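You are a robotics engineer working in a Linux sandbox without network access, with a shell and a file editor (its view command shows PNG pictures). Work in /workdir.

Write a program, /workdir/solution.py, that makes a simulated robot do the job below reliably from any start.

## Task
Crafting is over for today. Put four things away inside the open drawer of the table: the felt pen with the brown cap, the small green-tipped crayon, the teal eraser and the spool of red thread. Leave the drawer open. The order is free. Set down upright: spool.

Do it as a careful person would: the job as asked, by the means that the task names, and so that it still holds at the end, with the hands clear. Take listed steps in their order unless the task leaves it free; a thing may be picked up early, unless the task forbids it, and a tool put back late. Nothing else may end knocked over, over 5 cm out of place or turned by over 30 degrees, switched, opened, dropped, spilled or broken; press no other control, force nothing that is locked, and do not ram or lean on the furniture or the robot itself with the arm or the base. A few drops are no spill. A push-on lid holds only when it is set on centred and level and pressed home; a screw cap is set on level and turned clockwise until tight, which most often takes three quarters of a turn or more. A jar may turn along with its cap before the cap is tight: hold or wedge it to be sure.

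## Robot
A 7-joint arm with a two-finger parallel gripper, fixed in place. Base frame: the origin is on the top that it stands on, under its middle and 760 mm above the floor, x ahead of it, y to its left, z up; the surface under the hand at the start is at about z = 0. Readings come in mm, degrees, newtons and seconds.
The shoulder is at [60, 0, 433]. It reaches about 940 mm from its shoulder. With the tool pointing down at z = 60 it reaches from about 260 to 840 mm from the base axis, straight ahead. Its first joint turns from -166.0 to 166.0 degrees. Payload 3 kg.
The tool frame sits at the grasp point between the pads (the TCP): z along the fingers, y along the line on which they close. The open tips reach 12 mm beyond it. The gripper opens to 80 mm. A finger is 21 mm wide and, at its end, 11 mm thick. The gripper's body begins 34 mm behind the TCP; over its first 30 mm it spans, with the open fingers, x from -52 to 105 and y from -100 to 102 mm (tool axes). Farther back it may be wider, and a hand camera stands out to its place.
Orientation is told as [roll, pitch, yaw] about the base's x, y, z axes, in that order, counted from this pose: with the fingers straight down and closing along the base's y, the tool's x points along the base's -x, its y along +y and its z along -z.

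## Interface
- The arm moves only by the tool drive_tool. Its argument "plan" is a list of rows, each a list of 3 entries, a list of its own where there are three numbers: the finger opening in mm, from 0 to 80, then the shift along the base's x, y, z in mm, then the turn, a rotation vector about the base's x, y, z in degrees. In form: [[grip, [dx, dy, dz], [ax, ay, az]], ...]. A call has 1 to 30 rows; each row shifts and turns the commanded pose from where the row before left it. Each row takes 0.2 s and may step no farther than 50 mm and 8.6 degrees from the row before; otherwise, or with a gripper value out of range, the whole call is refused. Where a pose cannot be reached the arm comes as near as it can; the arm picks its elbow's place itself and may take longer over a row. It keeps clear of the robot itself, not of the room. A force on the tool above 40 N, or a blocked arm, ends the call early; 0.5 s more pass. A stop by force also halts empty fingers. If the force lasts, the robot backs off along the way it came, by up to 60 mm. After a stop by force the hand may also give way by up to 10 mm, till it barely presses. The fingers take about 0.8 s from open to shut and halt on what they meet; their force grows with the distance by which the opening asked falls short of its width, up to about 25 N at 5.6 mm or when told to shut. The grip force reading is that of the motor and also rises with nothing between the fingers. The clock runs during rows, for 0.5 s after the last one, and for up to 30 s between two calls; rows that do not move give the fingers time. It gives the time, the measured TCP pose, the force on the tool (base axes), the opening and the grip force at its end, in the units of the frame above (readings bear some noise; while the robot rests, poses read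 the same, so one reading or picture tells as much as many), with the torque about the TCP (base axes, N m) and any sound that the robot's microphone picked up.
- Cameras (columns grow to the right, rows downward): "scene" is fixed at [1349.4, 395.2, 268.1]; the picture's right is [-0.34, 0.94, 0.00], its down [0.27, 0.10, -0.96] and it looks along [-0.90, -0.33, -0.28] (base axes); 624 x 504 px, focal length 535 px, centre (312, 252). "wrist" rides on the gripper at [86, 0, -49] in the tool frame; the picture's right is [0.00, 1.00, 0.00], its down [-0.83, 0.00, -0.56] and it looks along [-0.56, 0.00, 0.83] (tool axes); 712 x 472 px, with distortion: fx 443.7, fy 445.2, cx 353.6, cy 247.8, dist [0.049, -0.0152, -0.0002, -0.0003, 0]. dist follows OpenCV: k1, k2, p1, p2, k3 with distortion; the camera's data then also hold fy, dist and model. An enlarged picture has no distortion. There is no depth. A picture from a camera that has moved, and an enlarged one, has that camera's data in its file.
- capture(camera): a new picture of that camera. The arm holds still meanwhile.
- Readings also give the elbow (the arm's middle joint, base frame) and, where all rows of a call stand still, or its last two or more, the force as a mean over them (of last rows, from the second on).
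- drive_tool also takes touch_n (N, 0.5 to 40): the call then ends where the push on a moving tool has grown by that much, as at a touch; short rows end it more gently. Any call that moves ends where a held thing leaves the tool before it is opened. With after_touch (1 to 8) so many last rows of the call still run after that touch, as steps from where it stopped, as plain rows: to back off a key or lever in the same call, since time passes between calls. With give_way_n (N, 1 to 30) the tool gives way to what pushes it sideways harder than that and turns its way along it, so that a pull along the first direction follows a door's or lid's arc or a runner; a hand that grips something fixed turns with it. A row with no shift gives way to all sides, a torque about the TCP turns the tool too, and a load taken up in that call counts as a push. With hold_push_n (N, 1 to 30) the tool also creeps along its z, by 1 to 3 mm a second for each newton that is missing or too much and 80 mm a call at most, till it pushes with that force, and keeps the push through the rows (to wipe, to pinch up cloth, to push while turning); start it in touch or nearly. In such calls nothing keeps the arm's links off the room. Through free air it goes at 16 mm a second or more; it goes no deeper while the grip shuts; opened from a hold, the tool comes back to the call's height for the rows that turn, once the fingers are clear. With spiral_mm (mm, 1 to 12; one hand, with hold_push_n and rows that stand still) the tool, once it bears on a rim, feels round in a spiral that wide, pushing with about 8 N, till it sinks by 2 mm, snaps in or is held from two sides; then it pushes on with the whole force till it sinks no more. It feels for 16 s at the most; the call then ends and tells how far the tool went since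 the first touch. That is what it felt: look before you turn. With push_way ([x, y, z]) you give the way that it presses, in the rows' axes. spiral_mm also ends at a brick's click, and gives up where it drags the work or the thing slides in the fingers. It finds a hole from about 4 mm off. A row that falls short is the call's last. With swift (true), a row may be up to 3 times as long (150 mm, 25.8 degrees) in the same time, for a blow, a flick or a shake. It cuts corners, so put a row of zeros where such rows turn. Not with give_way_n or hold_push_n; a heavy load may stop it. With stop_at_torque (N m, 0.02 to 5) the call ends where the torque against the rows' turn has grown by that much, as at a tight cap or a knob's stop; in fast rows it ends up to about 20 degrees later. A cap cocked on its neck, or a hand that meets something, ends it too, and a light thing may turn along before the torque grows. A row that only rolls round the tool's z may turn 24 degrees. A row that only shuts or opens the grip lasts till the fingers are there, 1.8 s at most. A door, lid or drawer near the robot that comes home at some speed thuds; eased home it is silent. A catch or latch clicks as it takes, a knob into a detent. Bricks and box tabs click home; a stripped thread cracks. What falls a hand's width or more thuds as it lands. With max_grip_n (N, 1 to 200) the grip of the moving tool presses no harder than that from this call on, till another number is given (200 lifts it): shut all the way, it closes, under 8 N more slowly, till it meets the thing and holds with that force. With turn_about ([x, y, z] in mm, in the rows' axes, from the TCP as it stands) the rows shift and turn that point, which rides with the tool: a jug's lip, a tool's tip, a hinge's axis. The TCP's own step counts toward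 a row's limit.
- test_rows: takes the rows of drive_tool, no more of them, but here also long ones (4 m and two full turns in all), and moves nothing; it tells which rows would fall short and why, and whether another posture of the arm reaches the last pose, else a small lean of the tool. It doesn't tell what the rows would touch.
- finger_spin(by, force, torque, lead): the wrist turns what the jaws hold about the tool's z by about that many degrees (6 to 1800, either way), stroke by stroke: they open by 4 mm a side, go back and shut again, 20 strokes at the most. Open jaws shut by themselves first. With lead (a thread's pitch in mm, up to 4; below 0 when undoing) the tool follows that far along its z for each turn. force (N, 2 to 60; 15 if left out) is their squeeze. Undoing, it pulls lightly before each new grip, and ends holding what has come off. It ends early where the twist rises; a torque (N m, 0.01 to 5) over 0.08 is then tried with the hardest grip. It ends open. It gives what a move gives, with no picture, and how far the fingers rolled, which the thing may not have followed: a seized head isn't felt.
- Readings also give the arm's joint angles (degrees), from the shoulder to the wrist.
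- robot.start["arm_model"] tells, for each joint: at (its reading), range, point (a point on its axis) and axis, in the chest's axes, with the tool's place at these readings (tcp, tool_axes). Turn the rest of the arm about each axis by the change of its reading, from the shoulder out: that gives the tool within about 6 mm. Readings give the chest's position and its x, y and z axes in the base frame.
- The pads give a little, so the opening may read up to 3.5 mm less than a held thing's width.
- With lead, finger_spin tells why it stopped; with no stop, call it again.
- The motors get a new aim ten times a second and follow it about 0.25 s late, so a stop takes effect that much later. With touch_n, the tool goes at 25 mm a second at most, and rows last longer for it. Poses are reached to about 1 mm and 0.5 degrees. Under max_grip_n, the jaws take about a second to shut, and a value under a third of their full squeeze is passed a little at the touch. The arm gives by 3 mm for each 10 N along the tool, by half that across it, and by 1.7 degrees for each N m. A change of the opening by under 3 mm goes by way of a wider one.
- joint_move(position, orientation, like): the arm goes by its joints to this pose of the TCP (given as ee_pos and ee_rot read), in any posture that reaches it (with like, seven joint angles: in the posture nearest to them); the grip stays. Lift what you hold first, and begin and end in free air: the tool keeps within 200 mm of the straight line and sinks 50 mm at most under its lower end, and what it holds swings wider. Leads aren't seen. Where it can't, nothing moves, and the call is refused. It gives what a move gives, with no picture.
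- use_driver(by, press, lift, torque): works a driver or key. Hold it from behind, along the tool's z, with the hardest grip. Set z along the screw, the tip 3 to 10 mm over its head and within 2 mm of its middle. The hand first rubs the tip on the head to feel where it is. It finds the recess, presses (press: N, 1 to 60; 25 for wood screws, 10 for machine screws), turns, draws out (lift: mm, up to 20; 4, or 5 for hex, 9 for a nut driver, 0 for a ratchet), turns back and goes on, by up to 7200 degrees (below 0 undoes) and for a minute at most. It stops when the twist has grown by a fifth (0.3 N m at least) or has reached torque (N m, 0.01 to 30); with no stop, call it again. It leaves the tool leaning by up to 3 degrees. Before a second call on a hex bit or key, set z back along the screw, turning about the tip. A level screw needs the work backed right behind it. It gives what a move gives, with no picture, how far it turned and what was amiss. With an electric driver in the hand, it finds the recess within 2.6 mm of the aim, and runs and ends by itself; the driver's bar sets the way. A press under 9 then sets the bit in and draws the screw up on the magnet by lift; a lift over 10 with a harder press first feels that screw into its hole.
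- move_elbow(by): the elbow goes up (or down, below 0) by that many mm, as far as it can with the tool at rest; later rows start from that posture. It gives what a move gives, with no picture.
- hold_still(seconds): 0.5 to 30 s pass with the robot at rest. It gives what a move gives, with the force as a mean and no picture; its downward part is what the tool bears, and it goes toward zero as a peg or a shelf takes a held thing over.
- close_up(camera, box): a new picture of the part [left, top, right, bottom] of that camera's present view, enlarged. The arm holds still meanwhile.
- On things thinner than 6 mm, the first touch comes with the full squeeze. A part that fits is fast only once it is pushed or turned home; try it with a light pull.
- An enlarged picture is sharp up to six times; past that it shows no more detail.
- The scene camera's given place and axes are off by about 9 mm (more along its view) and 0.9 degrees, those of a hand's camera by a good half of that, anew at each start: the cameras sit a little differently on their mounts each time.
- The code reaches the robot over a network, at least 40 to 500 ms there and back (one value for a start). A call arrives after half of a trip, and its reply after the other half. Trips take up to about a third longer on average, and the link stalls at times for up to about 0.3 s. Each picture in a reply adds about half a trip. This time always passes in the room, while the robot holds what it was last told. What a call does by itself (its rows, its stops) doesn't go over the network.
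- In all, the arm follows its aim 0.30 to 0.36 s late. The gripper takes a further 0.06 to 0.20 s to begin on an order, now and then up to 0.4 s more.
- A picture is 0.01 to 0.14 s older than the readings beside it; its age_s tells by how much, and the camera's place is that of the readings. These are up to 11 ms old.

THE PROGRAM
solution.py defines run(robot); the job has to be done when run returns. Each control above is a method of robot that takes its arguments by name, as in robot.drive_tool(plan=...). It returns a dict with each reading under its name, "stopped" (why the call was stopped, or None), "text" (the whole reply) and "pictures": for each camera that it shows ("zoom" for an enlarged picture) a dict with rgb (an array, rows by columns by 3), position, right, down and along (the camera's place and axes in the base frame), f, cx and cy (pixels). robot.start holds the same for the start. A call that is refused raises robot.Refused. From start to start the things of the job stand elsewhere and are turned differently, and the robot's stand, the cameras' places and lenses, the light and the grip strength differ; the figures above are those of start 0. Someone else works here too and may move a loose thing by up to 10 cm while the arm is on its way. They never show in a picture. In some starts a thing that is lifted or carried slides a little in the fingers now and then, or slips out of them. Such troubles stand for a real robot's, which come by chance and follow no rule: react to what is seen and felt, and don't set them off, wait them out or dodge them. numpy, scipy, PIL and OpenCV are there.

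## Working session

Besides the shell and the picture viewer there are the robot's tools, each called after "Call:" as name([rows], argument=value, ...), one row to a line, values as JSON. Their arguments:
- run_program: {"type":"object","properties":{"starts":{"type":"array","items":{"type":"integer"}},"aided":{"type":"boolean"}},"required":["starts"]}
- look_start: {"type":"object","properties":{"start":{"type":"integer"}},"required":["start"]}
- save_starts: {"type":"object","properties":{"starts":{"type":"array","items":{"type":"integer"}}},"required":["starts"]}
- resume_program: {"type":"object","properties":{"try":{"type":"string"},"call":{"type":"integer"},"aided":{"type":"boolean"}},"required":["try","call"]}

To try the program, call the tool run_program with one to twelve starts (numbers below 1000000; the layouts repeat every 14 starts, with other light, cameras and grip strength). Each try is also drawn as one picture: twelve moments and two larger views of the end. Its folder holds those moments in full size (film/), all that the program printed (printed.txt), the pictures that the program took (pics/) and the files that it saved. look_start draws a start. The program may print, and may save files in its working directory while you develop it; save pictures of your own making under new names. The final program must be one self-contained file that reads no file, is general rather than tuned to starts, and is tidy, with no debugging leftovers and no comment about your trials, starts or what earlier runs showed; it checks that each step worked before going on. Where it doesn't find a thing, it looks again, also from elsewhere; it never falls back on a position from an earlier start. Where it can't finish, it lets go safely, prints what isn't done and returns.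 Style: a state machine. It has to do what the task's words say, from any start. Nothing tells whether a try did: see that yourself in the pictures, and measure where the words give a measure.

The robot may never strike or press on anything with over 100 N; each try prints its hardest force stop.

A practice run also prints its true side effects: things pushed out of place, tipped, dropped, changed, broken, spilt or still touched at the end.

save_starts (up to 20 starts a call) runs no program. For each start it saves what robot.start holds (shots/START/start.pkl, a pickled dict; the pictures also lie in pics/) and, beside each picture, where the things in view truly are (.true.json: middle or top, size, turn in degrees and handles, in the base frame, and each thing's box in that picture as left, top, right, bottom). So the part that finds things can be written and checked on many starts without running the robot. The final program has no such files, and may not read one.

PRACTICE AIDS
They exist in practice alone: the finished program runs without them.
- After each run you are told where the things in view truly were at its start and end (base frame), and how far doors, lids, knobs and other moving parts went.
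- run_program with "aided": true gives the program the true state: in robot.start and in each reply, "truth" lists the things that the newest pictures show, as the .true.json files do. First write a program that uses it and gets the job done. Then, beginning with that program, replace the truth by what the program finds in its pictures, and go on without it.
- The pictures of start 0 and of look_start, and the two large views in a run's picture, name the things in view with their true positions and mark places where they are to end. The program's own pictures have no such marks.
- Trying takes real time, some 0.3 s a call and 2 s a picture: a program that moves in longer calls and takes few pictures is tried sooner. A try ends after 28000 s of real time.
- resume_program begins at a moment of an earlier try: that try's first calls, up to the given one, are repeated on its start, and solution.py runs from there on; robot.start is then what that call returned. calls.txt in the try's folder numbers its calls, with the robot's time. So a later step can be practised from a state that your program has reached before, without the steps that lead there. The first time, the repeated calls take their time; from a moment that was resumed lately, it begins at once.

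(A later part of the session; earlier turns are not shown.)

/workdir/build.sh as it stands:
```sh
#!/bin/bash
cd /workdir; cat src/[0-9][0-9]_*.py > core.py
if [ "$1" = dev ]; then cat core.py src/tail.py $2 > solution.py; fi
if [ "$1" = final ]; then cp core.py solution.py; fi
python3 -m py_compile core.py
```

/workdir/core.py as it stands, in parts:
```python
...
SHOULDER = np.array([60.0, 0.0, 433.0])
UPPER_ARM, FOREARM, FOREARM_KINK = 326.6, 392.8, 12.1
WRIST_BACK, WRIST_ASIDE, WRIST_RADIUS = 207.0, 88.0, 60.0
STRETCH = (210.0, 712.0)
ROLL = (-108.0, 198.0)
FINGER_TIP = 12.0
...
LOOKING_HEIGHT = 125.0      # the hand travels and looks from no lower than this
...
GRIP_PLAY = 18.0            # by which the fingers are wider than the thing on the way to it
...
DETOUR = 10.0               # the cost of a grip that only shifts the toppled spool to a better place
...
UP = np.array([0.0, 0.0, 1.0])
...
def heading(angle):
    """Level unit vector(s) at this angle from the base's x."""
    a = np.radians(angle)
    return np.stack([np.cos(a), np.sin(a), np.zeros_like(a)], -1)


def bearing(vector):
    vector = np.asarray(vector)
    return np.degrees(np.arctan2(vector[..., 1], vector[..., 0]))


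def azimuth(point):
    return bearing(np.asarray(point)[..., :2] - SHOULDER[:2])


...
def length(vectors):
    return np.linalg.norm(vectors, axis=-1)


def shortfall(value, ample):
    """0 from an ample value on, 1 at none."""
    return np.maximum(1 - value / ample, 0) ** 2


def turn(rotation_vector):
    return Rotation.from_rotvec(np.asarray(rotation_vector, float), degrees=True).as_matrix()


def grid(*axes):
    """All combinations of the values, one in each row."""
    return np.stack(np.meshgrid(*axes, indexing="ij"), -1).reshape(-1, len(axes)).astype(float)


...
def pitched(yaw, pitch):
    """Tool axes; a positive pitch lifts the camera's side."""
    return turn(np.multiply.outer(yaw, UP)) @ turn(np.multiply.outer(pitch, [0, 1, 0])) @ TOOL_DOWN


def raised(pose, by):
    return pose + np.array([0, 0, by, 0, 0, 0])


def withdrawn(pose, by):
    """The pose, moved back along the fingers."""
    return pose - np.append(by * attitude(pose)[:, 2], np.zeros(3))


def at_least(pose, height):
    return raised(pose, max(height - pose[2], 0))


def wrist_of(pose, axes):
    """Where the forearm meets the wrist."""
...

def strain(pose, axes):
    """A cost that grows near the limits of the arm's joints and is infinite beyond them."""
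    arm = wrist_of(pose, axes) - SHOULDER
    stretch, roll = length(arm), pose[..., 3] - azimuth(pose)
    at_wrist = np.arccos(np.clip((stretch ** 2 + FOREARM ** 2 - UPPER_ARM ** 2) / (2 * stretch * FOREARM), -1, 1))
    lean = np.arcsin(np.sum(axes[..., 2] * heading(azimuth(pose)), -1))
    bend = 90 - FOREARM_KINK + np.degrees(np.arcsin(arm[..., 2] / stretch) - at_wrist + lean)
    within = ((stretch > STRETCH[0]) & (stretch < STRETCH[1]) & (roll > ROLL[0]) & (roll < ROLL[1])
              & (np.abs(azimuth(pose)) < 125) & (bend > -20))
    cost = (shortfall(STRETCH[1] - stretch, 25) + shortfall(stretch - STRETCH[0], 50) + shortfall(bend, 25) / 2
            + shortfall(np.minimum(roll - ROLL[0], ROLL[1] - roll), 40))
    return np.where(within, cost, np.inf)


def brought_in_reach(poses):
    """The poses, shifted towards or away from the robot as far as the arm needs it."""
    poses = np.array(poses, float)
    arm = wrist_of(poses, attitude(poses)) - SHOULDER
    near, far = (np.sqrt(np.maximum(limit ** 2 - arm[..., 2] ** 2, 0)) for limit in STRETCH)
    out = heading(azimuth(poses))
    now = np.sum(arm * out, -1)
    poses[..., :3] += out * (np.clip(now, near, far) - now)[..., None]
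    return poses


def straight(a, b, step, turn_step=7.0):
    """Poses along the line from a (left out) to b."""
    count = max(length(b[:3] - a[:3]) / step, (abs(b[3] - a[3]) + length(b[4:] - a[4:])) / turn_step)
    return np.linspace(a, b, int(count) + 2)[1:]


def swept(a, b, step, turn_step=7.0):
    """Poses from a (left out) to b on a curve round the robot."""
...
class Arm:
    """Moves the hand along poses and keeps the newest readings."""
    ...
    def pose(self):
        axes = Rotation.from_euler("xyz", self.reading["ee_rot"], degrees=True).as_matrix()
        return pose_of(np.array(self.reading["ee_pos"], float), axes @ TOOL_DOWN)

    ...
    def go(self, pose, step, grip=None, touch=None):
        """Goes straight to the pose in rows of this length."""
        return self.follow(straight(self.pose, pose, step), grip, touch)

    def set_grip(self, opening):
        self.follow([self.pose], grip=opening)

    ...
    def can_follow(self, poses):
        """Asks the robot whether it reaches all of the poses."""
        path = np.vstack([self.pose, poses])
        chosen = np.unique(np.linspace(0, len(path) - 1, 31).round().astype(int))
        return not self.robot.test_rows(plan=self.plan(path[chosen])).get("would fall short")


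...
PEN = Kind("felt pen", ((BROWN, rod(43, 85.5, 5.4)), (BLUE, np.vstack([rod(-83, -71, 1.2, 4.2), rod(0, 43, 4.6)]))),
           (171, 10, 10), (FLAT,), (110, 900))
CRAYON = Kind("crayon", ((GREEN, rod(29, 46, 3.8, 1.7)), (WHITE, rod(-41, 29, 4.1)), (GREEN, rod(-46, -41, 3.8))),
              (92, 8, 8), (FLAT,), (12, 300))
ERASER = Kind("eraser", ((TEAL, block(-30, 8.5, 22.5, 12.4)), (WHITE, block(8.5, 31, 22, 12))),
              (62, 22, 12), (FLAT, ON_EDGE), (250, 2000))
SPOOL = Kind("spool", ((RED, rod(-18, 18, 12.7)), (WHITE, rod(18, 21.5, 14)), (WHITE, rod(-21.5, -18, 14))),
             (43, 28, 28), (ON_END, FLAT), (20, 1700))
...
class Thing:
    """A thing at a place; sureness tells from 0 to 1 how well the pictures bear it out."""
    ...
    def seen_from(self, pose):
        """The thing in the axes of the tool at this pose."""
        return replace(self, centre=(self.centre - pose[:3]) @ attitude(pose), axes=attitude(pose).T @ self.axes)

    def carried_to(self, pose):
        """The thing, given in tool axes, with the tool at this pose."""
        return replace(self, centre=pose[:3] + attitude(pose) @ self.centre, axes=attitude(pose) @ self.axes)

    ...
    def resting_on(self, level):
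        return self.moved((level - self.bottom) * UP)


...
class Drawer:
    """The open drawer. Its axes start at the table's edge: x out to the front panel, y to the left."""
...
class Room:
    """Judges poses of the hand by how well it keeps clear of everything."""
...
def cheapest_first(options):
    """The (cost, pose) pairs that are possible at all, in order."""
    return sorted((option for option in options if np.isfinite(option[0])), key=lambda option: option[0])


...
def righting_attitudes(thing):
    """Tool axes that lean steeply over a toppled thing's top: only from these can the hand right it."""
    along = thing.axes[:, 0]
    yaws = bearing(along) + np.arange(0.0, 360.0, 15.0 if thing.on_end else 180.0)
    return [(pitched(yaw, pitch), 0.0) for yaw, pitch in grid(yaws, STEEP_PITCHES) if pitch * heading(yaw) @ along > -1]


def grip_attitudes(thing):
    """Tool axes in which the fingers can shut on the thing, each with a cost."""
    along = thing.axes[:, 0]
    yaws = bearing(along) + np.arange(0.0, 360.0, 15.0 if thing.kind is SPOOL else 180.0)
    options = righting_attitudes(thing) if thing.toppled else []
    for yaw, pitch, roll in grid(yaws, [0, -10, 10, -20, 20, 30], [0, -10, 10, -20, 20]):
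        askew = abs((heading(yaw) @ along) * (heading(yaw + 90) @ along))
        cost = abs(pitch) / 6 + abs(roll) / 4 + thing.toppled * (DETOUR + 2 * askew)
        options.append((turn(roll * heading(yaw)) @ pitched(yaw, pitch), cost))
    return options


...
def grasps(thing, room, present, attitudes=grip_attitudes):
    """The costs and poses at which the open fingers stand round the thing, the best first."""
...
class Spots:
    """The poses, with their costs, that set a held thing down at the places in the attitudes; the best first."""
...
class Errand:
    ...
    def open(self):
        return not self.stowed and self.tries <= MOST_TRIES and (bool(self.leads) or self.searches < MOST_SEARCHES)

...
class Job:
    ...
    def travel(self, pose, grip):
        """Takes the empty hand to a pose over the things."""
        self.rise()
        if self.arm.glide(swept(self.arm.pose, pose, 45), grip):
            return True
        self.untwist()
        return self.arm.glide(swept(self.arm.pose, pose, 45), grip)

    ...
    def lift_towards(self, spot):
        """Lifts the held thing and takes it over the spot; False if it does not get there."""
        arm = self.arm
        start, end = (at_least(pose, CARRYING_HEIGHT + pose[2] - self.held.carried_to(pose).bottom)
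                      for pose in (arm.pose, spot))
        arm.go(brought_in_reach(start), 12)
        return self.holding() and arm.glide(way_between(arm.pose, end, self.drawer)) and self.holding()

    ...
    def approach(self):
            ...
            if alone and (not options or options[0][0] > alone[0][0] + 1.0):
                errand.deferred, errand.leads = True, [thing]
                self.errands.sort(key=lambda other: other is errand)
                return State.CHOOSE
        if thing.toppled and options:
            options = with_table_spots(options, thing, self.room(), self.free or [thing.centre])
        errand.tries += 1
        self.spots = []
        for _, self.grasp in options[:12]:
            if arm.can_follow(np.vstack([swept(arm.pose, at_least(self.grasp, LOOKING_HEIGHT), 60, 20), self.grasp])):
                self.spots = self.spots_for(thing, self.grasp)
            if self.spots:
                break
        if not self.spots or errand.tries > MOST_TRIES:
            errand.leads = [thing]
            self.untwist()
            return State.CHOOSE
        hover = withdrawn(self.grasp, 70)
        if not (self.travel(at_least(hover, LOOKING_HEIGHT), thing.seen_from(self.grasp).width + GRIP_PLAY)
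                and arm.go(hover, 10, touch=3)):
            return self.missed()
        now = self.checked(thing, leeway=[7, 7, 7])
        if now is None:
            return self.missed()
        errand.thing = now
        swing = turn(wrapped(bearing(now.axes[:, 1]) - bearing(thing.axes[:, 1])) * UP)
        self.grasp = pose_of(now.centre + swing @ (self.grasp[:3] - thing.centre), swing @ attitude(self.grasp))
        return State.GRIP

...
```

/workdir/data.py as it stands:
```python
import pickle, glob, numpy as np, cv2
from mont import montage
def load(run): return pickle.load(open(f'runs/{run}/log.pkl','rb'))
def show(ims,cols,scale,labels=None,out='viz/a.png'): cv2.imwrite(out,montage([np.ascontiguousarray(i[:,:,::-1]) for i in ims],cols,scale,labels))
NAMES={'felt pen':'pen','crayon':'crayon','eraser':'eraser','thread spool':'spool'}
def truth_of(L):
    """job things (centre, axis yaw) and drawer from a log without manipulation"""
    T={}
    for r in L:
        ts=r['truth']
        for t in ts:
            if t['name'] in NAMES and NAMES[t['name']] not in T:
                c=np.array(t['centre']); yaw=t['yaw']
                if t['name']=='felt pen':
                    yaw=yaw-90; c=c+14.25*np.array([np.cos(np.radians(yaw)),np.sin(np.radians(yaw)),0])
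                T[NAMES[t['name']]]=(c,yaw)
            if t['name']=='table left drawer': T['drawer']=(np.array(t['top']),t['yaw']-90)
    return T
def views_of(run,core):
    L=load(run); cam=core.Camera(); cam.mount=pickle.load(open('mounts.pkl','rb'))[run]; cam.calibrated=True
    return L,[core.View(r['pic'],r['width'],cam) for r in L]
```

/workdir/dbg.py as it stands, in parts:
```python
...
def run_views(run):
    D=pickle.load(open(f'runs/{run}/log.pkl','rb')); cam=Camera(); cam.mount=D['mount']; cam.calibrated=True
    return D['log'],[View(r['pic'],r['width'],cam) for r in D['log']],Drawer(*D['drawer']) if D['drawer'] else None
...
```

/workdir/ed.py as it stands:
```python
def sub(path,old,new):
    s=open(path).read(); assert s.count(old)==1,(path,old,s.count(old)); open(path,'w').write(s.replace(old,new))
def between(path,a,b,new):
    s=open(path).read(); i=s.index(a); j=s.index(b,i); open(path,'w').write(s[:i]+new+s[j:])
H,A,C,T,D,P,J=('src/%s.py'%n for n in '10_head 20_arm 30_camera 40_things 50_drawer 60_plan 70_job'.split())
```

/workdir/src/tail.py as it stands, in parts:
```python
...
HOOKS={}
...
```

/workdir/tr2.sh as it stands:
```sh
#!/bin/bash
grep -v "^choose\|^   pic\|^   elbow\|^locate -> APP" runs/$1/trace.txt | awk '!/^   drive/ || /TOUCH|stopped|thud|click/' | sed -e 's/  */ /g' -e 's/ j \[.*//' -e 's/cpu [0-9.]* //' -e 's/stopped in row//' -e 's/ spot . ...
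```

```bash
cd /workdir && cat /tmp/evaldet.txt | cut -c1-260; python3 - <<'E'
from ed import *
sub(H,'& (bend > -20))','& (bend > -60))')
sub(H,'''shortfall(stretch - STRETCH[0], 50) + shortfall(bend, 25) / 2
            + shortfall(np.minimum''','''shortfall(stretch - STRETCH[0], 50)
            + shortfall(bend, 25) / 2 + 3 * shortfall(bend + 45, 25)
            + shortfall(np.minimum''')
sub(P,'''    options = righting_attitudes(thing) if thing.toppled else []
    for yaw, pitch, roll in grid(yaws, [0, -10, 10, -20, 20, 30], [0, -10, 10, -20, 20]):
        askew = abs((heading(yaw) @ along) * (heading(yaw + 90) @ along))
        cost = abs(pitch) / 6 + abs(roll) / 4 + thing.toppled * (DETOUR + 2 * askew)
''','''    rolls = [0, -10, 10, -20, 20] if thing.kind is SPOOL else [0, -8, 8]     # more would lift a finger over it
    options = righting_attitudes(thing) if thing.toppled else []
    for yaw, pitch, roll in grid(yaws, [0, -10, 10, -20, 20, 30, 40], rolls):
        askew = abs((heading(yaw) @ along) * (heading(yaw + 90) @ along))
        cost = abs(pitch) / 6 + 5 * abs(roll) / max(rolls) + thing.toppled * (DETOUR + 2 * askew)
''')
sub(J,'''            if arm.can_follow(np.vstack([swept(arm.pose, at_least(self.grasp, LOOKING_HEIGHT), 60, 20), self.grasp])):
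''','''            hover = brought_in_reach(withdrawn(self.grasp, 70))
            above = brought_in_reach(at_least(hover, LOOKING_HEIGHT))
            if arm.can_follow(np.vstack([swept(arm.pose, above, 60, 20), hover, self.grasp])):
''')
sub(J,'''        hover = withdrawn(self.grasp, 70)
        if not (self.travel(at_least(hover, LOOKING_HEIGHT), thing.seen_from(self.grasp).width + GRIP_PLAY)
                and arm.go(hover, 10, touch=3)):
''','''        if not (self.travel(above, thing.seen_from(self.grasp).width + GRIP_PLAY) and arm.go(hover, 10, touch=3)):
''')
E
./build.sh; python3 - <<'E'
import sys; sys.path.insert(0,'/workdir')
from dbg import *
log,views,d=run_views('020_start25')
room=Room(d,[])
for r in (210,230,250,270,290,310,330,360):
    out=[]
    for yaw in range(0,180,30):
        th=Thing(ERASER,np.array([r,19,6.2]),turn(yaw*UP))
        g=grasps(th,room,np.array([400,0,200,0,0,0.]))
        out.append('%d:%s'%(yaw,'%.1f%s'%(g[0][0],np.int32(g[0][1][3:].round())) if g else '-'))
    print(r,' '.join(out))
E
```

```text
pen survey 27 miss [] sure [0.64 0.67 0.74] lat [1.57 2.48 3.41] lowz 0 ang>10 0 edge 0.0 flip 0.0 t 0.47
pen close 12 miss [] sure [0.38 0.42 0.49] lat [2.93 3.96 4.85] lowz 0 ang>10 0 edge 0.0 flip 0.0 t 0.25
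   fp 0 []
crayon survey 45 miss [] sure [0.22 0.48 0.65] lat [ 1.1   2.77 11.27] lowz 0 ang>10 0 edge 0.0 flip 3.0 t 1.79
crayon close 42 miss [] sure [0.25 0.47 0.67] lat [ 0.96  2.1  12.39] lowz 0 ang>10 0 edge 0.0 flip 2.0 t 0.97
   fp 11 [(2, 0, 0.19, 13), (4, 6, 0.17, 54), (9, 7, 0.17, 72), (1, 7, 0.15, 65), (7, 7, 0.14, 25), (9, 8, 0.14, 71), (4, 9, 0.14, 53), (8, 8, 0.13, 64)]
eraser survey 36 miss [] sure [0.57 0.68 0.75] lat [1.4  2.33 3.11] lowz 0 ang>10 0 edge 13.0 flip 0.0 t 0.56
eraser close 45 miss [(7, 14), (8, 14)] sure [0.59 0.66 0.79] lat [1.05 1.67 4.51] lowz 0 ang>10 1 edge 1.0 flip 0.0 t 0.45
   fp 10 [(11, 2, 0.51, 58), (13, 6, 0.47, 62), (1, 10, 0.43, 82), (6, 7, 0.43, 11), (9, 6, 0.32, 79), (11, 2, 0.23, 47), (13, 8, 0.18, 80), (1, 8, 0.14, 90)]
spool survey 44 miss [(3, 2), (4, 3), (4, 4)] sure [0.6  0.63 0.69] lat [1.32 2.15 2.55] lowz 0 ang>10 0 edge 0.0 flip 0.0 t 0.67
spool close 43 miss [(0, 17), (1, 13), (5, 13), (6, 15), (8, 11), (11, 17), (13, 11)] sure [0.59 0.64 0.72] lat [1.1  1.97 2.93] lowz 0 ang>10 0 edge 0.0 flip 0.0 t 0.39
   fp 174 [(9, 7, 0.89, 90), (8, 9, 0.88, 90), (1, 9, 0.88, 90), (5, 7, 0.88, 90), (9, 9, 0.87, 90), (5, 9, 0.87, 90), (4, 9, 0.86, 90), (6, 7, 0.86, 90)]
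230.097309589386
210 0:10.5[180   0   0] 30:15.3[ 30 -15  26] 60:- 90:- 120:- 150:12.9[150  10  17]
230 0:8.5[180   0   0] 30:13.3[ 30 -10  17] 60:19.8[ 62 -22  21] 90:- 120:19.5[-62  22  21] 150:9.1[150   0   0]
250 0:6.9[180   0   0] 30:8.4[30 -5  9] 60:9.9[ 60 -17  10] 90:- 120:9.8[120  17  10] 150:6.5[150   0   0]
270 0:4.9[0 0 0] 30:5.0[30  0  0] 60:5.2[60  0  0] 90:5.1[90  0  0] 120:5.3[120   0   0] 150:5.1[150   0   0]
290 0:3.7[0 0 0] 30:3.8[30  0  0] 60:3.8[60  0  0] 90:3.9[90  0  0] 120:3.9[120   0   0] 150:4.0[150   0   0]
310 0:2.9[0 0 0] 30:3.0[30  0  0] 60:3.0[60  0  0] 90:3.1[90  0  0] 120:3.1[120   0   0] 150:3.2[150   0   0]
330 0:2.3[0 0 0] 30:2.4[30  0  0] 60:2.4[60  0  0] 90:2.5[90  0  0] 120:2.5[120   0   0] 150:2.6[150   0   0]
360 0:1.7[0 0 0] 30:1.8[30  0  0] 60:1.8[60  0  0] 90:1.9[90  0  0] 120:1.9[120   0   0] 150:2.0[150   0   0]
```

```bash
cd /workdir && python3 - <<'E'
import pickle
for f in ('det_old.pkl','det.pkl'):
    R=pickle.load(open(f,'rb'))
    print({n:(sum(1 for r in R if r[0]=='fp' and r[1]==n and r[4]>0.25),sum(1 for r in R if r[0]=='tp' and r[1]==n and r[5] and r[5][0]>0.25)) for n in('pen','crayon','eraser','spool')})
from ed import *
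between(H,'def strain(','def brought_in_reach','''def strain(pose, axes):
    """A cost that grows near the limits of the arm and is infinite beyond them."""
    arm = wrist_of(pose, axes) - SHOULDER
    stretch, aloof, roll = length(arm), length(arm[..., :2]) - COLUMN, pose[..., 3] - azimuth(pose)
    at_wrist = np.arccos(np.clip((stretch ** 2 + FOREARM ** 2 - UPPER_ARM ** 2) / (2 * stretch * FOREARM), -1, 1))
    lean = np.arcsin(np.sum(axes[..., 2] * heading(azimuth(pose)), -1))
    bend = 90 - FOREARM_KINK + np.degrees(np.arcsin(arm[..., 2] / stretch) - at_wrist + lean)
    margins = np.array([(STRETCH[1] - stretch) / 25, (stretch - STRETCH[0]) / 50, aloof / 40,
                        (roll - ROLL[0]) / 40, (ROLL[1] - roll) / 40, (bend + 60) / 15])
    cost = shortfall(margins, 1).sum(0) + shortfall(bend, 25) / 2
    return np.where((margins.min(0) > 0) & (np.abs(azimuth(pose)) < 125), cost, np.inf)


''')
sub(H,'STRETCH = (210.0, 712.0)\n','STRETCH = (210.0, 712.0)    # from the shoulder to the wrist\nCOLUMN = 115.0              # how near the wrist can come to the first axis\n')
sub(J,'options[:12]','options[:60]')
E
./build.sh; cat > probe_near.py <<'E'

def run(robot):
    arm=Arm(robot); d=Drawer(np.array([250,-118,0.]),-90.); room=Room(d,[])
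    for kind,rs in ((ERASER,(215,230,245,260,275,290)),(SPOOL,(215,230,245,260,275))):
      for r in rs:
        out=[]
        for yaw in range(0,180,30) if kind is ERASER else (0,):
            th=Thing(kind,np.array([r,19,0.]),turn(yaw*UP)@turn(kind.postures[0])).resting_on(0)
            G=grasps(th,room,arm.pose); res='-(%d)'%len(G)
            for i,(c,g) in enumerate(G[:60]):
                hover = brought_in_reach(withdrawn(g, 70))
                above = brought_in_reach(at_least(hover, LOOKING_HEIGHT))
                if arm.can_follow(np.vstack([swept(arm.pose, above, 60, 20), hover, g])): res='#%d%s'%(i,np.int32(g[3:].round())); break
            out.append('%d:%s'%(yaw,res))
        print(kind.name,r,' '.join(out))
E
cat core.py probe_near.py > solution.py
```

```text
{'pen': (0, 39), 'crayon': (0, 86), 'eraser': (4, 79), 'spool': (127, 77)}
{'pen': (0, 39), 'crayon': (0, 86), 'eraser': (5, 79), 'spool': (127, 77)}
```

Call:
run_program(starts=[25], aided=true)

```text
start 25: the program ran to its end; ended at 26 s after 36 calls; force stops 0; side effects: none; picture: runs/022_start25/film.png
truly, at the start (base frame, mm): felt pen middle [613.0, 251.0, 21.0], turned 53.0 degrees; table left drawer top [250.0, -200.0, -113.0], turned 0.0 degrees; crayon middle [552.0, 116.0, 4.0], turned -3.0 degrees; eraser middle [334.0, 57.0, 6.0], turned -40.0 degrees; thread spool middle [544.0, 71.0, 22.0], turned 95.0 degrees; card fence middle [550.0, 250.0, 16.0], turned -36.0 degrees; bamboo board middle [566.0, 311.0, 8.0], turned -7.0 degrees; pen cap middle [676.0, 204.0, 22.0], turned 53.0 degrees; craft chick middle [414.0, 531.0, 38.0], turned -14.0 degrees; long foam slab middle [580.0, 515.0, 11.0], turned -6.0 degrees; foam egg middle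 [335.0, 502.0, 27.0], turned -70.0 degrees; foam crumb middle [698.0, 458.0, 3.0], turned 15.0 degrees; foam egg middle [336.0, 567.0, 27.0], turned -65.0 degrees; card offcut middle [814.0, 360.0, 0.0], turned 90.0 degrees; card offcut middle [805.0, 388.0, 0.0], turned 20.0 degrees; egg tray middle [288.0, 535.0, 7.0], turned 0.0 degrees
truly, at the end (base frame, mm): felt pen middle [613.0, 251.0, 21.0], turned 53.0 degrees; table left drawer top [250.0, -200.0, -113.0], turned 0.0 degrees; crayon middle [552.0, 116.0, 4.0], turned -3.0 degrees; eraser middle [334.0, 57.0, 6.0], turned -40.0 degrees; thread spool middle [544.0, 71.0, 22.0], turned 95.0 degrees; card fence middle [550.0, 250.0, 16.0], turned -36.0 degrees; bamboo board middle [566.0, 311.0, 8.0], turned -7.0 degrees; pen cap middle [676.0, 204.0, 22.0], turned 53.0 degrees; craft chick middle [414.0, 531.0, 38.0], turned -14.0 degrees; long foam slab middle [580.0, 515.0, 11.0], turned -6.0 degrees; foam egg middle [335.0, 502.0, 27.0], turned -70.0 degrees; foam crumb middle [698.0, 458.0, 3.0], turned 15.0 degrees; foam egg middle [336.0, 567.0, 27.0], turned -65.0 degrees; card offcut middle [814.0, 360.0, 0.0], turned 90.0 degrees; card offcut middle [805.0, 388.0, 0.0], turned 20.0 degrees; egg tray middle [288.0, 535.0, 7.0], turned 0.0 degrees
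eraser 215 0:#0[180   0  10] 30:#0[ 30 -15  26] 60:-(0) 90:-(0) 120:-(0) 150:#0[150  10  17]
eraser 230 0:#0[180   0  10] 30:#0[ 30 -15  26] 60:#0[ 62 -22  21] 90:-(0) 120:#0[-62  22  21] 150:#0[150   5   9]
eraser 245 0:#0[180   0  10] 30:#0[ 30 -10  17] 60:#0[ 60 -17  10] 90:-(0) 120:#0[120  17  10] 150:#0[150   5   9]
eraser 260 0:#0[180   0   0] 30:#0[30  0  0] 60:#0[60 -9  5] 90:#0[ 90 -10   0] 120:#0[120   9   5] 150:#0[150   0   0]
eraser 275 0:#0[0 0 0] 30:#0[30  0  0] 60:#0[60  0  0] 90:#0[90  0  0] 120:#0[120   0   0] 150:#0[150   0   0]
eraser 290 0:#0[0 0 0] 30:#0[30  0  0] 60:#0[60  0  0] 90:#0[90  0  0] 120:#0[120   0   0] 150:#0[150   0   0]
spool 215 0:#0[165   5  19]
spool 230 0:#0[165   3  10]
spool 245 0:#0[165   3  10]
spool 260 0:#0[45 -7  7]
spool 275 0:#0[45  0  0]
```

```bash
cd /workdir && python3 - <<'E'
from ed import *
between(P,'def grip_attitudes(','def grasps(','''def grip_attitudes(thing):
    """Tool axes in which the fingers can shut on the thing, each with a cost."""
    along = thing.axes[:, 0]
    yaws = bearing(along) + np.arange(0.0, 360.0, {SPOOL: 15.0, ERASER: 90.0}.get(thing.kind, 180.0))
    rolls = [0, -10, 10, -20, 20] if thing.kind is SPOOL else [0, -8, 8]     # more would lift a finger over it
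    options = righting_attitudes(thing) if thing.toppled else []
    for yaw, pitch, roll in grid(yaws, [0, -10, 10, -20, 20, 30, 40], rolls):
        lengthwise, crosswise = np.abs(heading(np.array([yaw, yaw + 90])) @ along)
        unusual = DETOUR + 2 * lengthwise * crosswise if thing.toppled else 6 * crosswise
        cost = abs(pitch) / 6 + 5 * abs(roll) / max(rolls) + unusual
        options.append((turn(roll * heading(yaw)) @ pitched(yaw, pitch), cost))
    return options


def grip_shifts(thing, axes):
    """Where along the thing the fingers may take it. From an end, they pinch the spool's nearer flange."""
    _, crosswise, endways = thing.axes[:, 0] @ axes
    if thing.kind is SPOOL:
        return np.array([-16.0 * np.sign(endways) * (abs(endways) > 0.45)])
    return np.array([0.0] if abs(crosswise) > 0.5 else [0.0, -0.1, 0.1, -0.2, 0.2]) * thing.kind.size[0]


''')
E
./build.sh; python3 - <<'E'
import sys; sys.path.insert(0,'/workdir')
from dbg import *
log,views,d=run_views('020_start25')
room=Room(d,[])
for kind in (ERASER,CRAYON):
  for r in (210,230,250,820,850,880,910,940):
    out=[]
    for yaw in range(0,180,30):
        th=Thing(kind,np.array([r,19,0]),turn(yaw*UP)).resting_on(0)
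        g=grasps(th,room,np.array([400,0,200,0,0,0.]))
        out.append('%d:%s'%(yaw,'%.1f%s'%(g[0][0],np.int32(g[0][1][3:].round())) if g else '-'))
    print(r,' '.join(out))
E
cat > hook_near.py <<'E'

# ---- practice hook: only one kind; it is first laid down near the robot
_done=[]
def _only(job):
    k=ERASER if job.drawer.origin[1]<0 and job.drawer.origin[0]<300 else SPOOL if job.drawer.origin[1]<0 else PEN
    job.errands=[e for e in job.errands if e.kind is k]
def _near(job):
    if _done: return
    _done.append(1); arm=job.arm
    rng=np.random.default_rng(int(arm.pose[0]*1000)%9999)
    th=job.errand.thing; held=job.held
    az=azimuth(th.centre)+rng.uniform(-10,10)
    place=SHOULDER*[1,1,0]+heading(az)*rng.uniform(165,195)
    if th.kind is PEN: place=SHOULDER*[1,1,0]+heading(25)*rng.uniform(205,215)
    room=Room(job.drawer,[]); best=[]
    for yaw in azimuth(place)+np.arange(-90,200,15.):
      for p in (0,-10,10,-20,20,30):
        axes=turn(p*np.cross(heading(az),UP)*-1)@pitched(yaw,0.)
        sp=Spots(held,room,place[None],[(axes,rng.uniform(0,4))])
        if len(sp.costs): best.append((sp.costs[0],sp.poses[0]))
    for c,pose in cheapest_first(best):
        if job.lift_towards(pose) and arm.can_follow(straight(arm.pose,pose,30)): break
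    arm.go(raised(pose,14),10,touch=3); arm.go(raised(pose,-6),1,touch=2)
    job.errand.thing=held.carried_to(arm.pose)
    arm.set_grip(arm.width+12); arm.go(raised(arm.pose,35),8); arm.set_grip(0)
    print('laid at',job.errand.thing.centre,bearing(job.errand.thing.axes[:,0]))
HOOKS['pre_choose']=_only
HOOKS['pre_carry']=_near
E
./build.sh dev hook_near.py
```

```text
210 0:9.2[180   0  20] 30:10.7[ 30 -15  26] 60:17.1[-30  15  26] 90:14.9[180   0  20] 120:17.5[ 30 -15  26] 150:9.2[150  10  17]
230 0:7.5[180   0  10] 30:9.8[ 30 -15  26] 60:13.7[150  10  17] 90:13.2[180   0  10] 120:15.8[ 30 -15  26] 150:7.3[150   5   9]
250 0:6.1[180   0   0] 30:6.5[30 -5  9] 60:8.0[ 60 -17  10] 90:12.0[180   0  10] 120:8.0[120  17  10] 150:5.9[150   5   9]
820 0:0.5[0 0 0] 30:0.6[30  0  0] 60:0.6[60  0  0] 90:0.7[90  0  0] 120:0.7[120   0   0] 150:0.8[150   0   0]
850 0:2.2[  0   0 -10] 30:2.4[30  5 -9] 60:4.1[ 60  17 -10] 90:5.9[90  0 -8] 120:4.3[120 -17 -10] 150:2.7[150  -5  -9]
880 0:4.2[  0   0 -20] 30:4.7[ 30  10 -17] 60:10.1[ 61  14 -17] 90:10.2[  0   0 -20] 120:10.4[119 -14 -17] 150:5.1[150 -10 -17]
910 0:7.5[180   0 -30] 30:- 60:18.6[147 -14 -38] 90:18.7[177   7 -40] 120:- 150:8.6[150 -20 -35]
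940 0:- 30:- 60:- 90:- 120:- 150:-
210 0:8.6[180   0  10] 30:11.0[ 30 -15  26] 60:- 90:- 120:- 150:9.4[150  10  17]
230 0:7.2[180   0  10] 30:9.3[ 30 -10  17] 60:13.9[ 60 -35  20] 90:- 120:13.3[-60  35  20] 150:7.5[150   5   9]
250 0:5.7[180   0   0] 30:6.5[30 -5  9] 60:7.8[60 -9  5] 90:- 120:7.8[-60   9   5] 150:6.0[150   0   0]
820 0:0.8[0 0 0] 30:0.9[30  0  0] 60:0.9[60  0  0] 90:1.0[90  0  0] 120:0.6[-60   0   0] 150:0.6[-30   0   0]
850 0:2.4[  0   0 -10] 30:2.7[30  5 -9] 60:4.1[60  9 -5] 90:6.2[90  0 -8] 120:4.2[-60 -17 -10] 150:2.5[-30  -5  -9]
880 0:4.4[  0   0 -20] 30:5.0[ 30  10 -17] 60:10.3[ 61  14 -17] 90:- 120:10.5[-61 -14 -17] 150:4.8[-30 -10 -17]
910 0:7.2[180   0 -30] 30:- 60:- 90:- 120:- 150:8.8[150 -20 -35]
940 0:- 30:- 60:- 90:- 120:- 150:-
```

Call:
run_program(starts=[11,25,39,3,13], aided=true)

```text
start 11: the program ran to its end; ended at 217 s after 99 calls; force stops 0; side effects: none; picture: runs/023_start11/film.png
truly, at the start (base frame, mm): felt pen middle [613.0, 251.0, 21.0], turned 53.0 degrees; table left drawer top [250.0, -200.0, -113.0], turned 0.0 degrees; crayon middle [552.0, 116.0, 4.0], turned -3.0 degrees; eraser middle [334.0, 57.0, 6.0], turned -40.0 degrees; thread spool middle [544.0, 71.0, 22.0], turned 95.0 degrees; card fence middle [550.0, 250.0, 16.0], turned -36.0 degrees; bamboo board middle [566.0, 311.0, 8.0], turned -7.0 degrees; pen cap middle [676.0, 204.0, 22.0], turned 53.0 degrees; art brush middle [133.0, 262.0, 5.0], turned 4.0 degrees; art brush middle [145.0, 292.0, 5.0], turned 1.0 degrees; foam egg middle [335.0, 502.0, 27.0], turned -70.0 degrees
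truly, at the end (base frame, mm): felt pen middle [613.0, 251.0, 21.0], turned 53.0 degrees; table left drawer top [250.0, -200.0, -113.0], turned 0.0 degrees; crayon middle [552.0, 116.0, 4.0], turned -3.0 degrees; eraser middle [320.0, -293.0, -107.0], turned -80.0 degrees; thread spool middle [544.0, 71.0, 22.0], turned 95.0 degrees; left table drawer middle [250.0, -213.0, -90.0], slid to 310.0 (shut 0.0, open 310.0); crayon middle [192.0, -273.0, -109.0], turned 24.0 degrees; crayon middle [362.0, -245.0, -109.0], turned -23.0 degrees
truly, parts that move: sharpener crank turns from 0 (shut) to 360 (open) degrees: 0 at the start, 0 to 0 on the way, 0 at the end; left table drawer slides from 0 (shut) to 310 (open) mm: 310 at the start, 310 to 310 on the way, 310 at the end
laid at [234.8  25.2  21.6] 138.9536498553354
The eraser slipped out of the fingers.
All four things are in the drawer.
sur ER:loc app gri car ER:ok fin

start 25: the program ran to its end; ended at 248 s after 131 calls; force stops 0; side effects: none; picture: runs/023_start25/film.png
truly, at the start (base frame, mm): felt pen middle [613.0, 251.0, 21.0], turned 53.0 degrees; table left drawer top [250.0, -200.0, -113.0], turned 0.0 degrees; crayon middle [552.0, 116.0, 4.0], turned -3.0 degrees; eraser middle [334.0, 57.0, 6.0], turned -40.0 degrees; thread spool middle [544.0, 71.0, 22.0], turned 95.0 degrees; card fence middle [550.0, 250.0, 16.0], turned -36.0 degrees; bamboo board middle [566.0, 311.0, 8.0], turned -7.0 degrees; pen cap middle [676.0, 204.0, 22.0], turned 53.0 degrees; craft chick middle [414.0, 531.0, 38.0], turned -14.0 degrees; long foam slab middle [580.0, 515.0, 11.0], turned -6.0 degrees; foam egg middle [335.0, 502.0, 27.0], turned -70.0 degrees; foam crumb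 middle [698.0, 458.0, 3.0], turned 15.0 degrees; foam egg middle [336.0, 567.0, 27.0], turned -65.0 degrees; card offcut middle [814.0, 360.0, 0.0], turned 90.0 degrees; card offcut middle [805.0, 388.0, 0.0], turned 20.0 degrees; egg tray middle [288.0, 535.0, 7.0], turned 0.0 degrees
truly, at the end (base frame, mm): felt pen middle [613.0, 251.0, 21.0], turned 53.0 degrees; table left drawer top [250.0, -200.0, -113.0], turned 0.0 degrees; crayon middle [552.0, 116.0, 4.0], turned -3.0 degrees; eraser middle [278.0, -212.0, -107.0], turned -119.0 degrees; thread spool middle [544.0, 71.0, 22.0], turned 95.0 degrees; left table drawer middle [250.0, -213.0, -90.0], slid to 310.0 (shut 0.0, open 310.0); crayon middle [192.0, -273.0, -109.0], turned 24.0 degrees; crayon middle [362.0, -245.0, -109.0], turned -23.0 degrees
truly, parts that move: sharpener crank turns from 0 (shut) to 360 (open) degrees: 0 at the start, 0 to 0 on the way, 0 at the end; left table drawer slides from 0 (shut) to 310 (open) mm: 310 at the start, 310 to 310 on the way, 310 at the end
laid at [231.5  57.1  21.8] -17.384557345100752
The eraser slipped out of the fingers.
All four things are in the drawer.
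sur ER:loc app ER:loc app gri car ER:ok fin ['carry:short']

start 39: the program ran to its end; ended at 321 s after 147 calls; force stops 0; side effects: none; picture: runs/023_start39/film.png
truly, at the start (base frame, mm): felt pen middle [613.0, 251.0, 21.0], turned 53.0 degrees; table left drawer top [250.0, -200.0, -113.0], turned 0.0 degrees; crayon middle [552.0, 116.0, 4.0], turned -3.0 degrees; eraser middle [334.0, 57.0, 6.0], turned -40.0 degrees; thread spool middle [544.0, 71.0, 22.0], turned 95.0 degrees; card fence middle [550.0, 250.0, 16.0], turned -36.0 degrees; bamboo board middle [566.0, 311.0, 8.0], turned -7.0 degrees; pen cap middle [676.0, 204.0, 22.0], turned 53.0 degrees; foam crumb middle [452.0, 495.0, 3.0], turned 65.0 degrees; foam egg middle [335.0, 502.0, 27.0], turned -70.0 degrees; craft chick middle [414.0, 531.0, 38.0], turned -14.0 degrees; foam ball middle [273.0, 495.0, 20.0], turned 0.0 degrees; art brush middle [145.0, 292.0, 5.0], turned 1.0 degrees; art brush middle [133.0, 262.0, 5.0], turned 4.0 degrees; long foam slab middle [580.0, 515.0, 11.0], turned -6.0 degrees; foam egg middle [336.0, 567.0, 27.0], turned -65.0 degrees
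truly, at the end (base frame, mm): felt pen middle [613.0, 251.0, 21.0], turned 53.0 degrees; table left drawer top [250.0, -200.0, -113.0], turned 0.0 degrees; crayon middle [552.0, 116.0, 4.0], turned -3.0 degrees; eraser middle [319.0, -289.0, -107.0], turned -90.0 degrees; thread spool middle [544.0, 71.0, 22.0], turned 95.0 degrees; crayon middle [362.0, -245.0, -109.0], turned -23.0 degrees; left table drawer middle [250.0, -213.0, -90.0], slid to 310.0 (shut 0.0, open 310.0); crayon middle [192.0, -273.0, -109.0], turned 24.0 degrees
truly, parts that move: sharpener crank turns from 0 (shut) to 360 (open) degrees: 0 at the start, 0 to 0 on the way, 0 at the end; left table drawer slides from 0 (shut) to 310 (open) mm: 310 at the start, 310 to 310 on the way, 310 at the end
laid at [232.1  37.6  19.4] -167.50578819253263
The eraser slipped out of the fingers.
All four things are in the drawer.
sur ER:loc app gri car ER:loc app gri ER:loc app gri ER:ok fin ['locate:short']

start 3: the program ran to its end; ended at 329 s after 147 calls; force stops 0; side effects: none; picture: runs/023_start3/film.png
truly, at the start (base frame, mm): felt pen middle [25.0, -380.0, 21.0], turned -172.0 degrees; table left drawer top [601.0, -318.0, -113.0], turned 135.0 degrees; crayon middle [447.0, -508.0, 4.0], turned 31.0 degrees; eraser middle [305.0, -307.0, 6.0], turned 86.0 degrees; thread spool middle [196.0, -255.0, 22.0], turned 35.0 degrees; card fence middle [70.0, -424.0, 16.0], turned 99.0 degrees; pen cap middle [14.0, -303.0, 22.0], turned -172.0 degrees; bamboo board middle [16.0, -456.0, 8.0], turned 128.0 degrees
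truly, at the end (base frame, mm): felt pen middle [25.0, -380.0, 21.0], turned -172.0 degrees; table left drawer top [601.0, -318.0, -113.0], turned 135.0 degrees; crayon middle [447.0, -508.0, 4.0], turned 31.0 degrees; eraser middle [305.0, -307.0, 6.0], turned 86.0 degrees; thread spool middle [619.0, -301.0, -91.0], turned -111.0 degrees; crayon middle [554.0, -208.0, -109.0], turned 112.0 degrees; left table drawer middle [610.0, -309.0, -90.0], slid to 310.0 (shut 0.0, open 310.0)
truly, parts that move: left table drawer slides from 0 (shut) to 310 (open) mm: 310 at the start, 310 to 310 on the way, 310 at the end; right table drawer slides from 0 (shut) to 310 (open) mm: 0 at the start, 0 to 0 on the way, 0 at the end
laid at [ 125.  -168.5   24.9] -69.00750849696254
The spool slipped out of the fingers.
All four things are in the drawer.
sur SP:loc app gri car SP:loc app gri SP:loc app gri SP:ok SP:loc fin ['locate:short']

start 13: the program ran to its end; ended at 280 s after 136 calls; force stops 0; side effects: none; picture: runs/023_start13/film.png
truly, at the start (base frame, mm): felt pen middle [310.0, -46.0, 21.0], turned -82.0 degrees; table left drawer top [247.0, 530.0, -113.0], turned -135.0 degrees; crayon middle [301.0, 254.0, 4.0], turned 41.0 degrees; eraser middle [441.0, 509.0, 6.0], turned -51.0 degrees; thread spool middle [325.0, 414.0, 22.0], turned -91.0 degrees; left table drawer middle [238.0, 540.0, -90.0], slid to 310.0 (shut 0.0, open 310.0); crayon middle [137.0, 483.0, -109.0], turned -158.0 degrees; crayon middle [237.0, 622.0, -109.0], turned -111.0 degrees
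truly, at the end (base frame, mm): felt pen middle [281.0, 573.0, -108.0], turned -148.0 degrees; table left drawer top [247.0, 530.0, -113.0], turned -135.0 degrees; crayon middle [301.0, 254.0, 4.0], turned 41.0 degrees; eraser middle [441.0, 509.0, 6.0], turned -51.0 degrees; thread spool middle [325.0, 414.0, 22.0], turned -91.0 degrees; crayon middle [137.0, 483.0, -109.0], turned -158.0 degrees; left table drawer middle [238.0, 540.0, -90.0], slid to 310.0 (shut 0.0, open 310.0); pen cap middle [275.0, 495.0, -107.0], turned 79.0 degrees; crayon middle [237.0, 622.0, -109.0], turned -111.0 degrees
truly, parts that move: left table drawer slides from 0 (shut) to 310 (open) mm: 310 at the start, 310 to 310 on the way, 310 at the end; glue gun trigger turns from 0 (shut) to 24 (open) degrees: -0 at the start, -0 to -0 on the way, -0 at the end; wire stand turns from 0 (shut) to 125 (open) degrees: -0 at the start, -0 to -0 on the way, -0 at the end
laid at [244.3  89.7  42.2] 110.76763459015991
The felt pen slipped out of the fingers.
All four things are in the drawer.
sur FE:loc app gri car FE:ok fin ['carry:short', 'felt pen slid [-1. -1.  9.] tilt 75', 'felt pen slid [-0. -1.  9.] tilt 76']
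```

```bash
cd /workdir && for s in 39 3 13; do echo == $s; ./tr2.sh 023_start$s 7 40 190 | grep -v "inhand\|^inspect\|^finish\|^let_go\|^set_down"; done
```

```text
== 39
approach -> GRIP t 113.3 eraser [335. 56.5 6.2] yaw -40 s 0.71 w 40.0
 grasp [335. 56.5 13.2 -40.3 0. -0. ]
 drive 10 2 [335.2, 56.1, 12.1] w 40.0 F [0.7, 0.9, -0.1]  9: TOUCH 
 shut [334.2, 56.6, 13.0] w 20.5 F [0.3, 0.4, 0.1]
grip -> CARRY t 125.7 eraser [335. 56.5 6.2] yaw -40 s 0.71 w 20.5
 drive 21 2 [234.9, 38.2, 25.6] w 20.5 F [-0.2, 0.7, 0.6]  13: TOUCH 
carry -> LOCATE t 156.1 eraser [233.9 37.2 15.9] yaw -168 s 0.71 w 0.1
 keys {'out of reach, approached as far as the arm can': "row 1 (row 1: the arm would meet the robot's body; short by 24.0 mm and 3.0 degrees)"}
 test would fall short: row 6 (row 6: the arm would meet the robot's body; short by 20.0 mm and 0.0 degrees; another posture of the arm reaches the last pos
 test would fall short: row 6 (row 6: the arm would meet the robot's body; short by 13.0 mm and 0.0 degrees; another posture of the arm reaches the last pos
 test would fall short: row 6 (row 6: the arm would meet the robot's body; short by 11.0 mm and 0.0 degrees; another posture of the arm reaches the last pos
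 test would fall short: row 6 (row 6: the arm would meet the robot's body; short by 28.0 mm and 0.0 degrees; another posture of the arm reaches the last pos
approach -> GRIP t 183.5 eraser [234.2 37.9 6.2] yaw -167 s 0.69 w 40.1
 grasp [237.7 38.7 16.1 192.7 -4.4 19.5]
 drive 11 2 [237.2, 39.0, 15.0] w 40.1 F [0.0, -0.5, 2.0]  10: TOUCH 
grip -> LOCATE t 194.0 eraser [234.2 37.9 6.2] yaw -167 s 0.69 w 40.1
 test would fall short: row 5, 6 (row 5: joint 3, 4, 7 at its end (1 is at the shoulder); short by 42.0 mm and 0.0 degrees; another posture of the arm reach
 test would fall short: row 5, 6 (row 5: joint 3, 4, 7 at its end (1 is at the shoulder); short by 42.0 mm and 0.0 degrees; another posture of the arm reach
 test would fall short: row 5, 6 (row 5: joint 3, 4, 7 at its end (1 is at the shoulder); short by 42.0 mm and 0.0 degrees; another posture of the arm reach
 test would fall short: row 5, 6 (row 5: joint 3, 4, 7 at its end (1 is at the shoulder); short by 42.0 mm and 0.0 degrees; another posture of the arm reach
 test would fall short: row 5, 6 (row 5: joint 3, 7 at its end (1 is at the shoulder); short by 7.0 mm and 0.0 degrees; another posture of the arm reaches t
approach -> GRIP t 217.8 eraser [234.6 37.7 6.2] yaw -167 s 0.68 w 39.9
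 grasp [250.2 41.2 16.1 192.7 -4.4 19.5]
 drive 10 2 [249.7, 41.1, 14.9] w 39.9 F [0.2, 0.6, 2.5]  8: TOUCH 
grip -> LOCATE t 227.8 eraser [234.6 37.7 6.2] yaw -167 s 0.68 w 39.9
 test would fall short: row 5, 6 (row 5: joint 3, 4, 7 at its end (1 is at the shoulder); short by 42.0 mm and 0.0 degrees; another posture of the arm reach
 test would fall short: row 5, 6 (row 5: joint 3, 4, 7 at its end (1 is at the shoulder); short by 42.0 mm and 0.0 degrees; another posture of the arm reach
 test would fall short: row 5, 6 (row 5: joint 3, 4, 7 at its end (1 is at the shoulder); short by 42.0 mm and 0.0 degrees; another posture of the arm reach
 test would fall short: row 5, 6 (row 5: joint 3, 4, 7 at its end (1 is at the shoulder); short by 42.0 mm and 0.0 degrees; another posture of the arm reach
 test would fall short: row 5, 6 (row 5: joint 3, 7 at its end (1 is at the shoulder); short by 7.0 mm and 0.0 degrees; another posture of the arm reaches t
 test would fall short: row 5, 6 (row 5: joint 3, 4, 7 at its end (1 is at the shoulder); short by 42.0 mm and 0.0 degrees; another posture of the arm reach
 test would fall short: row 5, 6 (row 5: joint 3, 7 at its end (1 is at the shoulder); short by 13.0 mm and 0.0 degrees; another posture of the arm reaches 
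approach -> GRIP t 257.8 eraser [233.6 37.1 6.2] yaw -167 s 0.88 w 40.2
 grasp [249.2 40.6 16.1 12.7 -4.4 19.5]
 drive 11 2 [249.6, 41.0, 15.1] w 40.2 F [0.3, -0.2, -0.9]  10: TOUCH 
 shut [249.7, 41.4, 15.8] w 20.8 F [-0.3, 0.0, -0.2]
grip -> CARRY t 270.5 eraser [233.6 37.1 6.2] yaw -167 s 0.88 w 20.8
carry -> SET_DOWN t 282.7 eraser [233.6 37.1 6.2] yaw -167 s 0.88 w 20.8
 drive 21 2 [319.3, -272.0, -96.4] w 20.8 F [0.2, -0.2, -0.1]  16: TOUCH 
== 3
approach -> GRIP t 109.3 spool [ 195.9 -254.8 21.5] yaw 0 up s 0.82 w 46.3
 grasp [ 195.9 -254.8 29. 45. 0. -0. ]
 shut [195.5, -253.6, 28.5] w 26.6 F [-0.5, -0.1, 1.2]
grip -> CARRY t 118.2 spool [ 195.9 -254.8 21.5] yaw 0 up s 0.82 w 26.6
 drive 19 2 [126.2, -171.3, 31.2] w 26.6 F [0.0, -0.2, 0.4]  16: TOUCH 
carry -> LOCATE t 141.6 spool [ 123.7 -167.6 25.6] yaw -69 up s 0.82 w 0.0
approach -> GRIP t 162.9 spool [ 121.7 -162.3 21.5] yaw 0 up s 0.72 w 46.0
 grasp [ 121.7 -159.5 32.6 -90. 30. -0. ]
grip -> LOCATE t 169.1 spool [ 121.7 -162.3 21.5] yaw 0 up s 0.72 w 46.0
approach -> GRIP t 201.7 spool [ 121.2 -162.6 21.5] yaw 0 up s 0.71 w 46.0
 grasp [ 120.5 -159.9 32.6 -75. 29. 7.8]
grip -> LOCATE t 207.8 spool [ 121.2 -162.6 21.5] yaw 0 up s 0.71 w 46.0
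 keys {'out of reach, approached as far as the arm can': "row 2 (row 2: the arm would meet the robot's body; short by 12.0 mm and 0.0 degrees)"}
approach -> GRIP t 242.5 spool [ 121.9 -163.1 21.5] yaw 0 up s 0.71 w 45.7
 grasp [ 121.9 -159.3 32.9 -90. 40. -0. ]
 shut [122.1, -160.8, 32.2] w 27.0 F [-0.4, -0.8, 1.1]
grip -> CARRY t 250.7 spool [ 121.9 -163.1 21.5] yaw 0 up s 0.71 w 27.0
carry -> SET_DOWN t 270.9 spool [ 121.9 -163.1 21.5] yaw 0 up s 0.71 w 27.0
 drive 19 2 [616.9, -310.6, -79.0] w 27.0 F [-0.2, -0.2, 1.0]  16: TOUCH 
locate -> CHOOSE t 321.9 spool [ 620.3 -301.4 -91.5] yaw 0 up s 0.71 w 0.1
== 13
approach -> GRIP t 119.4 felt pen [294.8 -47.4 21.1] yaw -172 s 0.61 w 29.1
 grasp [294.8 -47.4 28.9 8. 0. -0. ]
 drive 11 2 [295.4, -46.8, 28.7] w 29.1 F [0.2, 0.7, 0.1]  8: TOUCH 
 shut [295.0, -46.9, 29.7] w 7.8 F [-0.8, 1.6, 0.4]
grip -> CARRY t 129.5 felt pen [294.8 -47.4 21.1] yaw -172 s 0.61 w 7.8
 test would fall short: row 1, 2, 3 (row 1: joint 3, 7 at its end (1 is at the shoulder); short by 19.0 mm and 1.0 degrees; another posture of the arm reach
 keys {'out of reach, approached as far as the arm can': 'row 1 (row 1: joint 3, 7 at its end (1 is at the shoulder); short by 5.0 mm and 4.0 degrees)'}
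 drive 5 3 [248.3, 87.2, 51.1] w 7.8 F [-0.9, 1.2, -0.2]  5: TOUCH 
 drive 23 2 [248.5, 88.3, 49.5] w 7.8 F [-0.8, 0.4, -0.1]  4: TOUCH 
carry -> LOCATE t 171.4 felt pen [244.7 89.9 27.4] yaw 111 s 0.61 w 0.2
approach -> GRIP t 210.6 felt pen [231.8 85.3 5.4] yaw 111 s 0.62 w 28.9
 grasp [248.8 45.9 20.2 -71.6 25.6 17.4]
 drive 11 2 [247.6, 46.5, 18.9] w 28.9 F [-0.2, 1.3, 0.7]  8: TOUCH 
 shut [247.9, 46.2, 20.8] w 8.2 F [-0.2, 0.8, 0.8]
grip -> CARRY t 220.8 felt pen [231.8 85.3 5.4] yaw 111 s 0.62 w 8.2
carry -> SET_DOWN t 238.3 felt pen [231.8 85.3 5.4] yaw 111 s 0.62 w 8.2
 drive 19 2 [284.7, 600.9, -75.0] w 8.2 F [0.3, -0.2, 1.2]  19: TOUCH 
```

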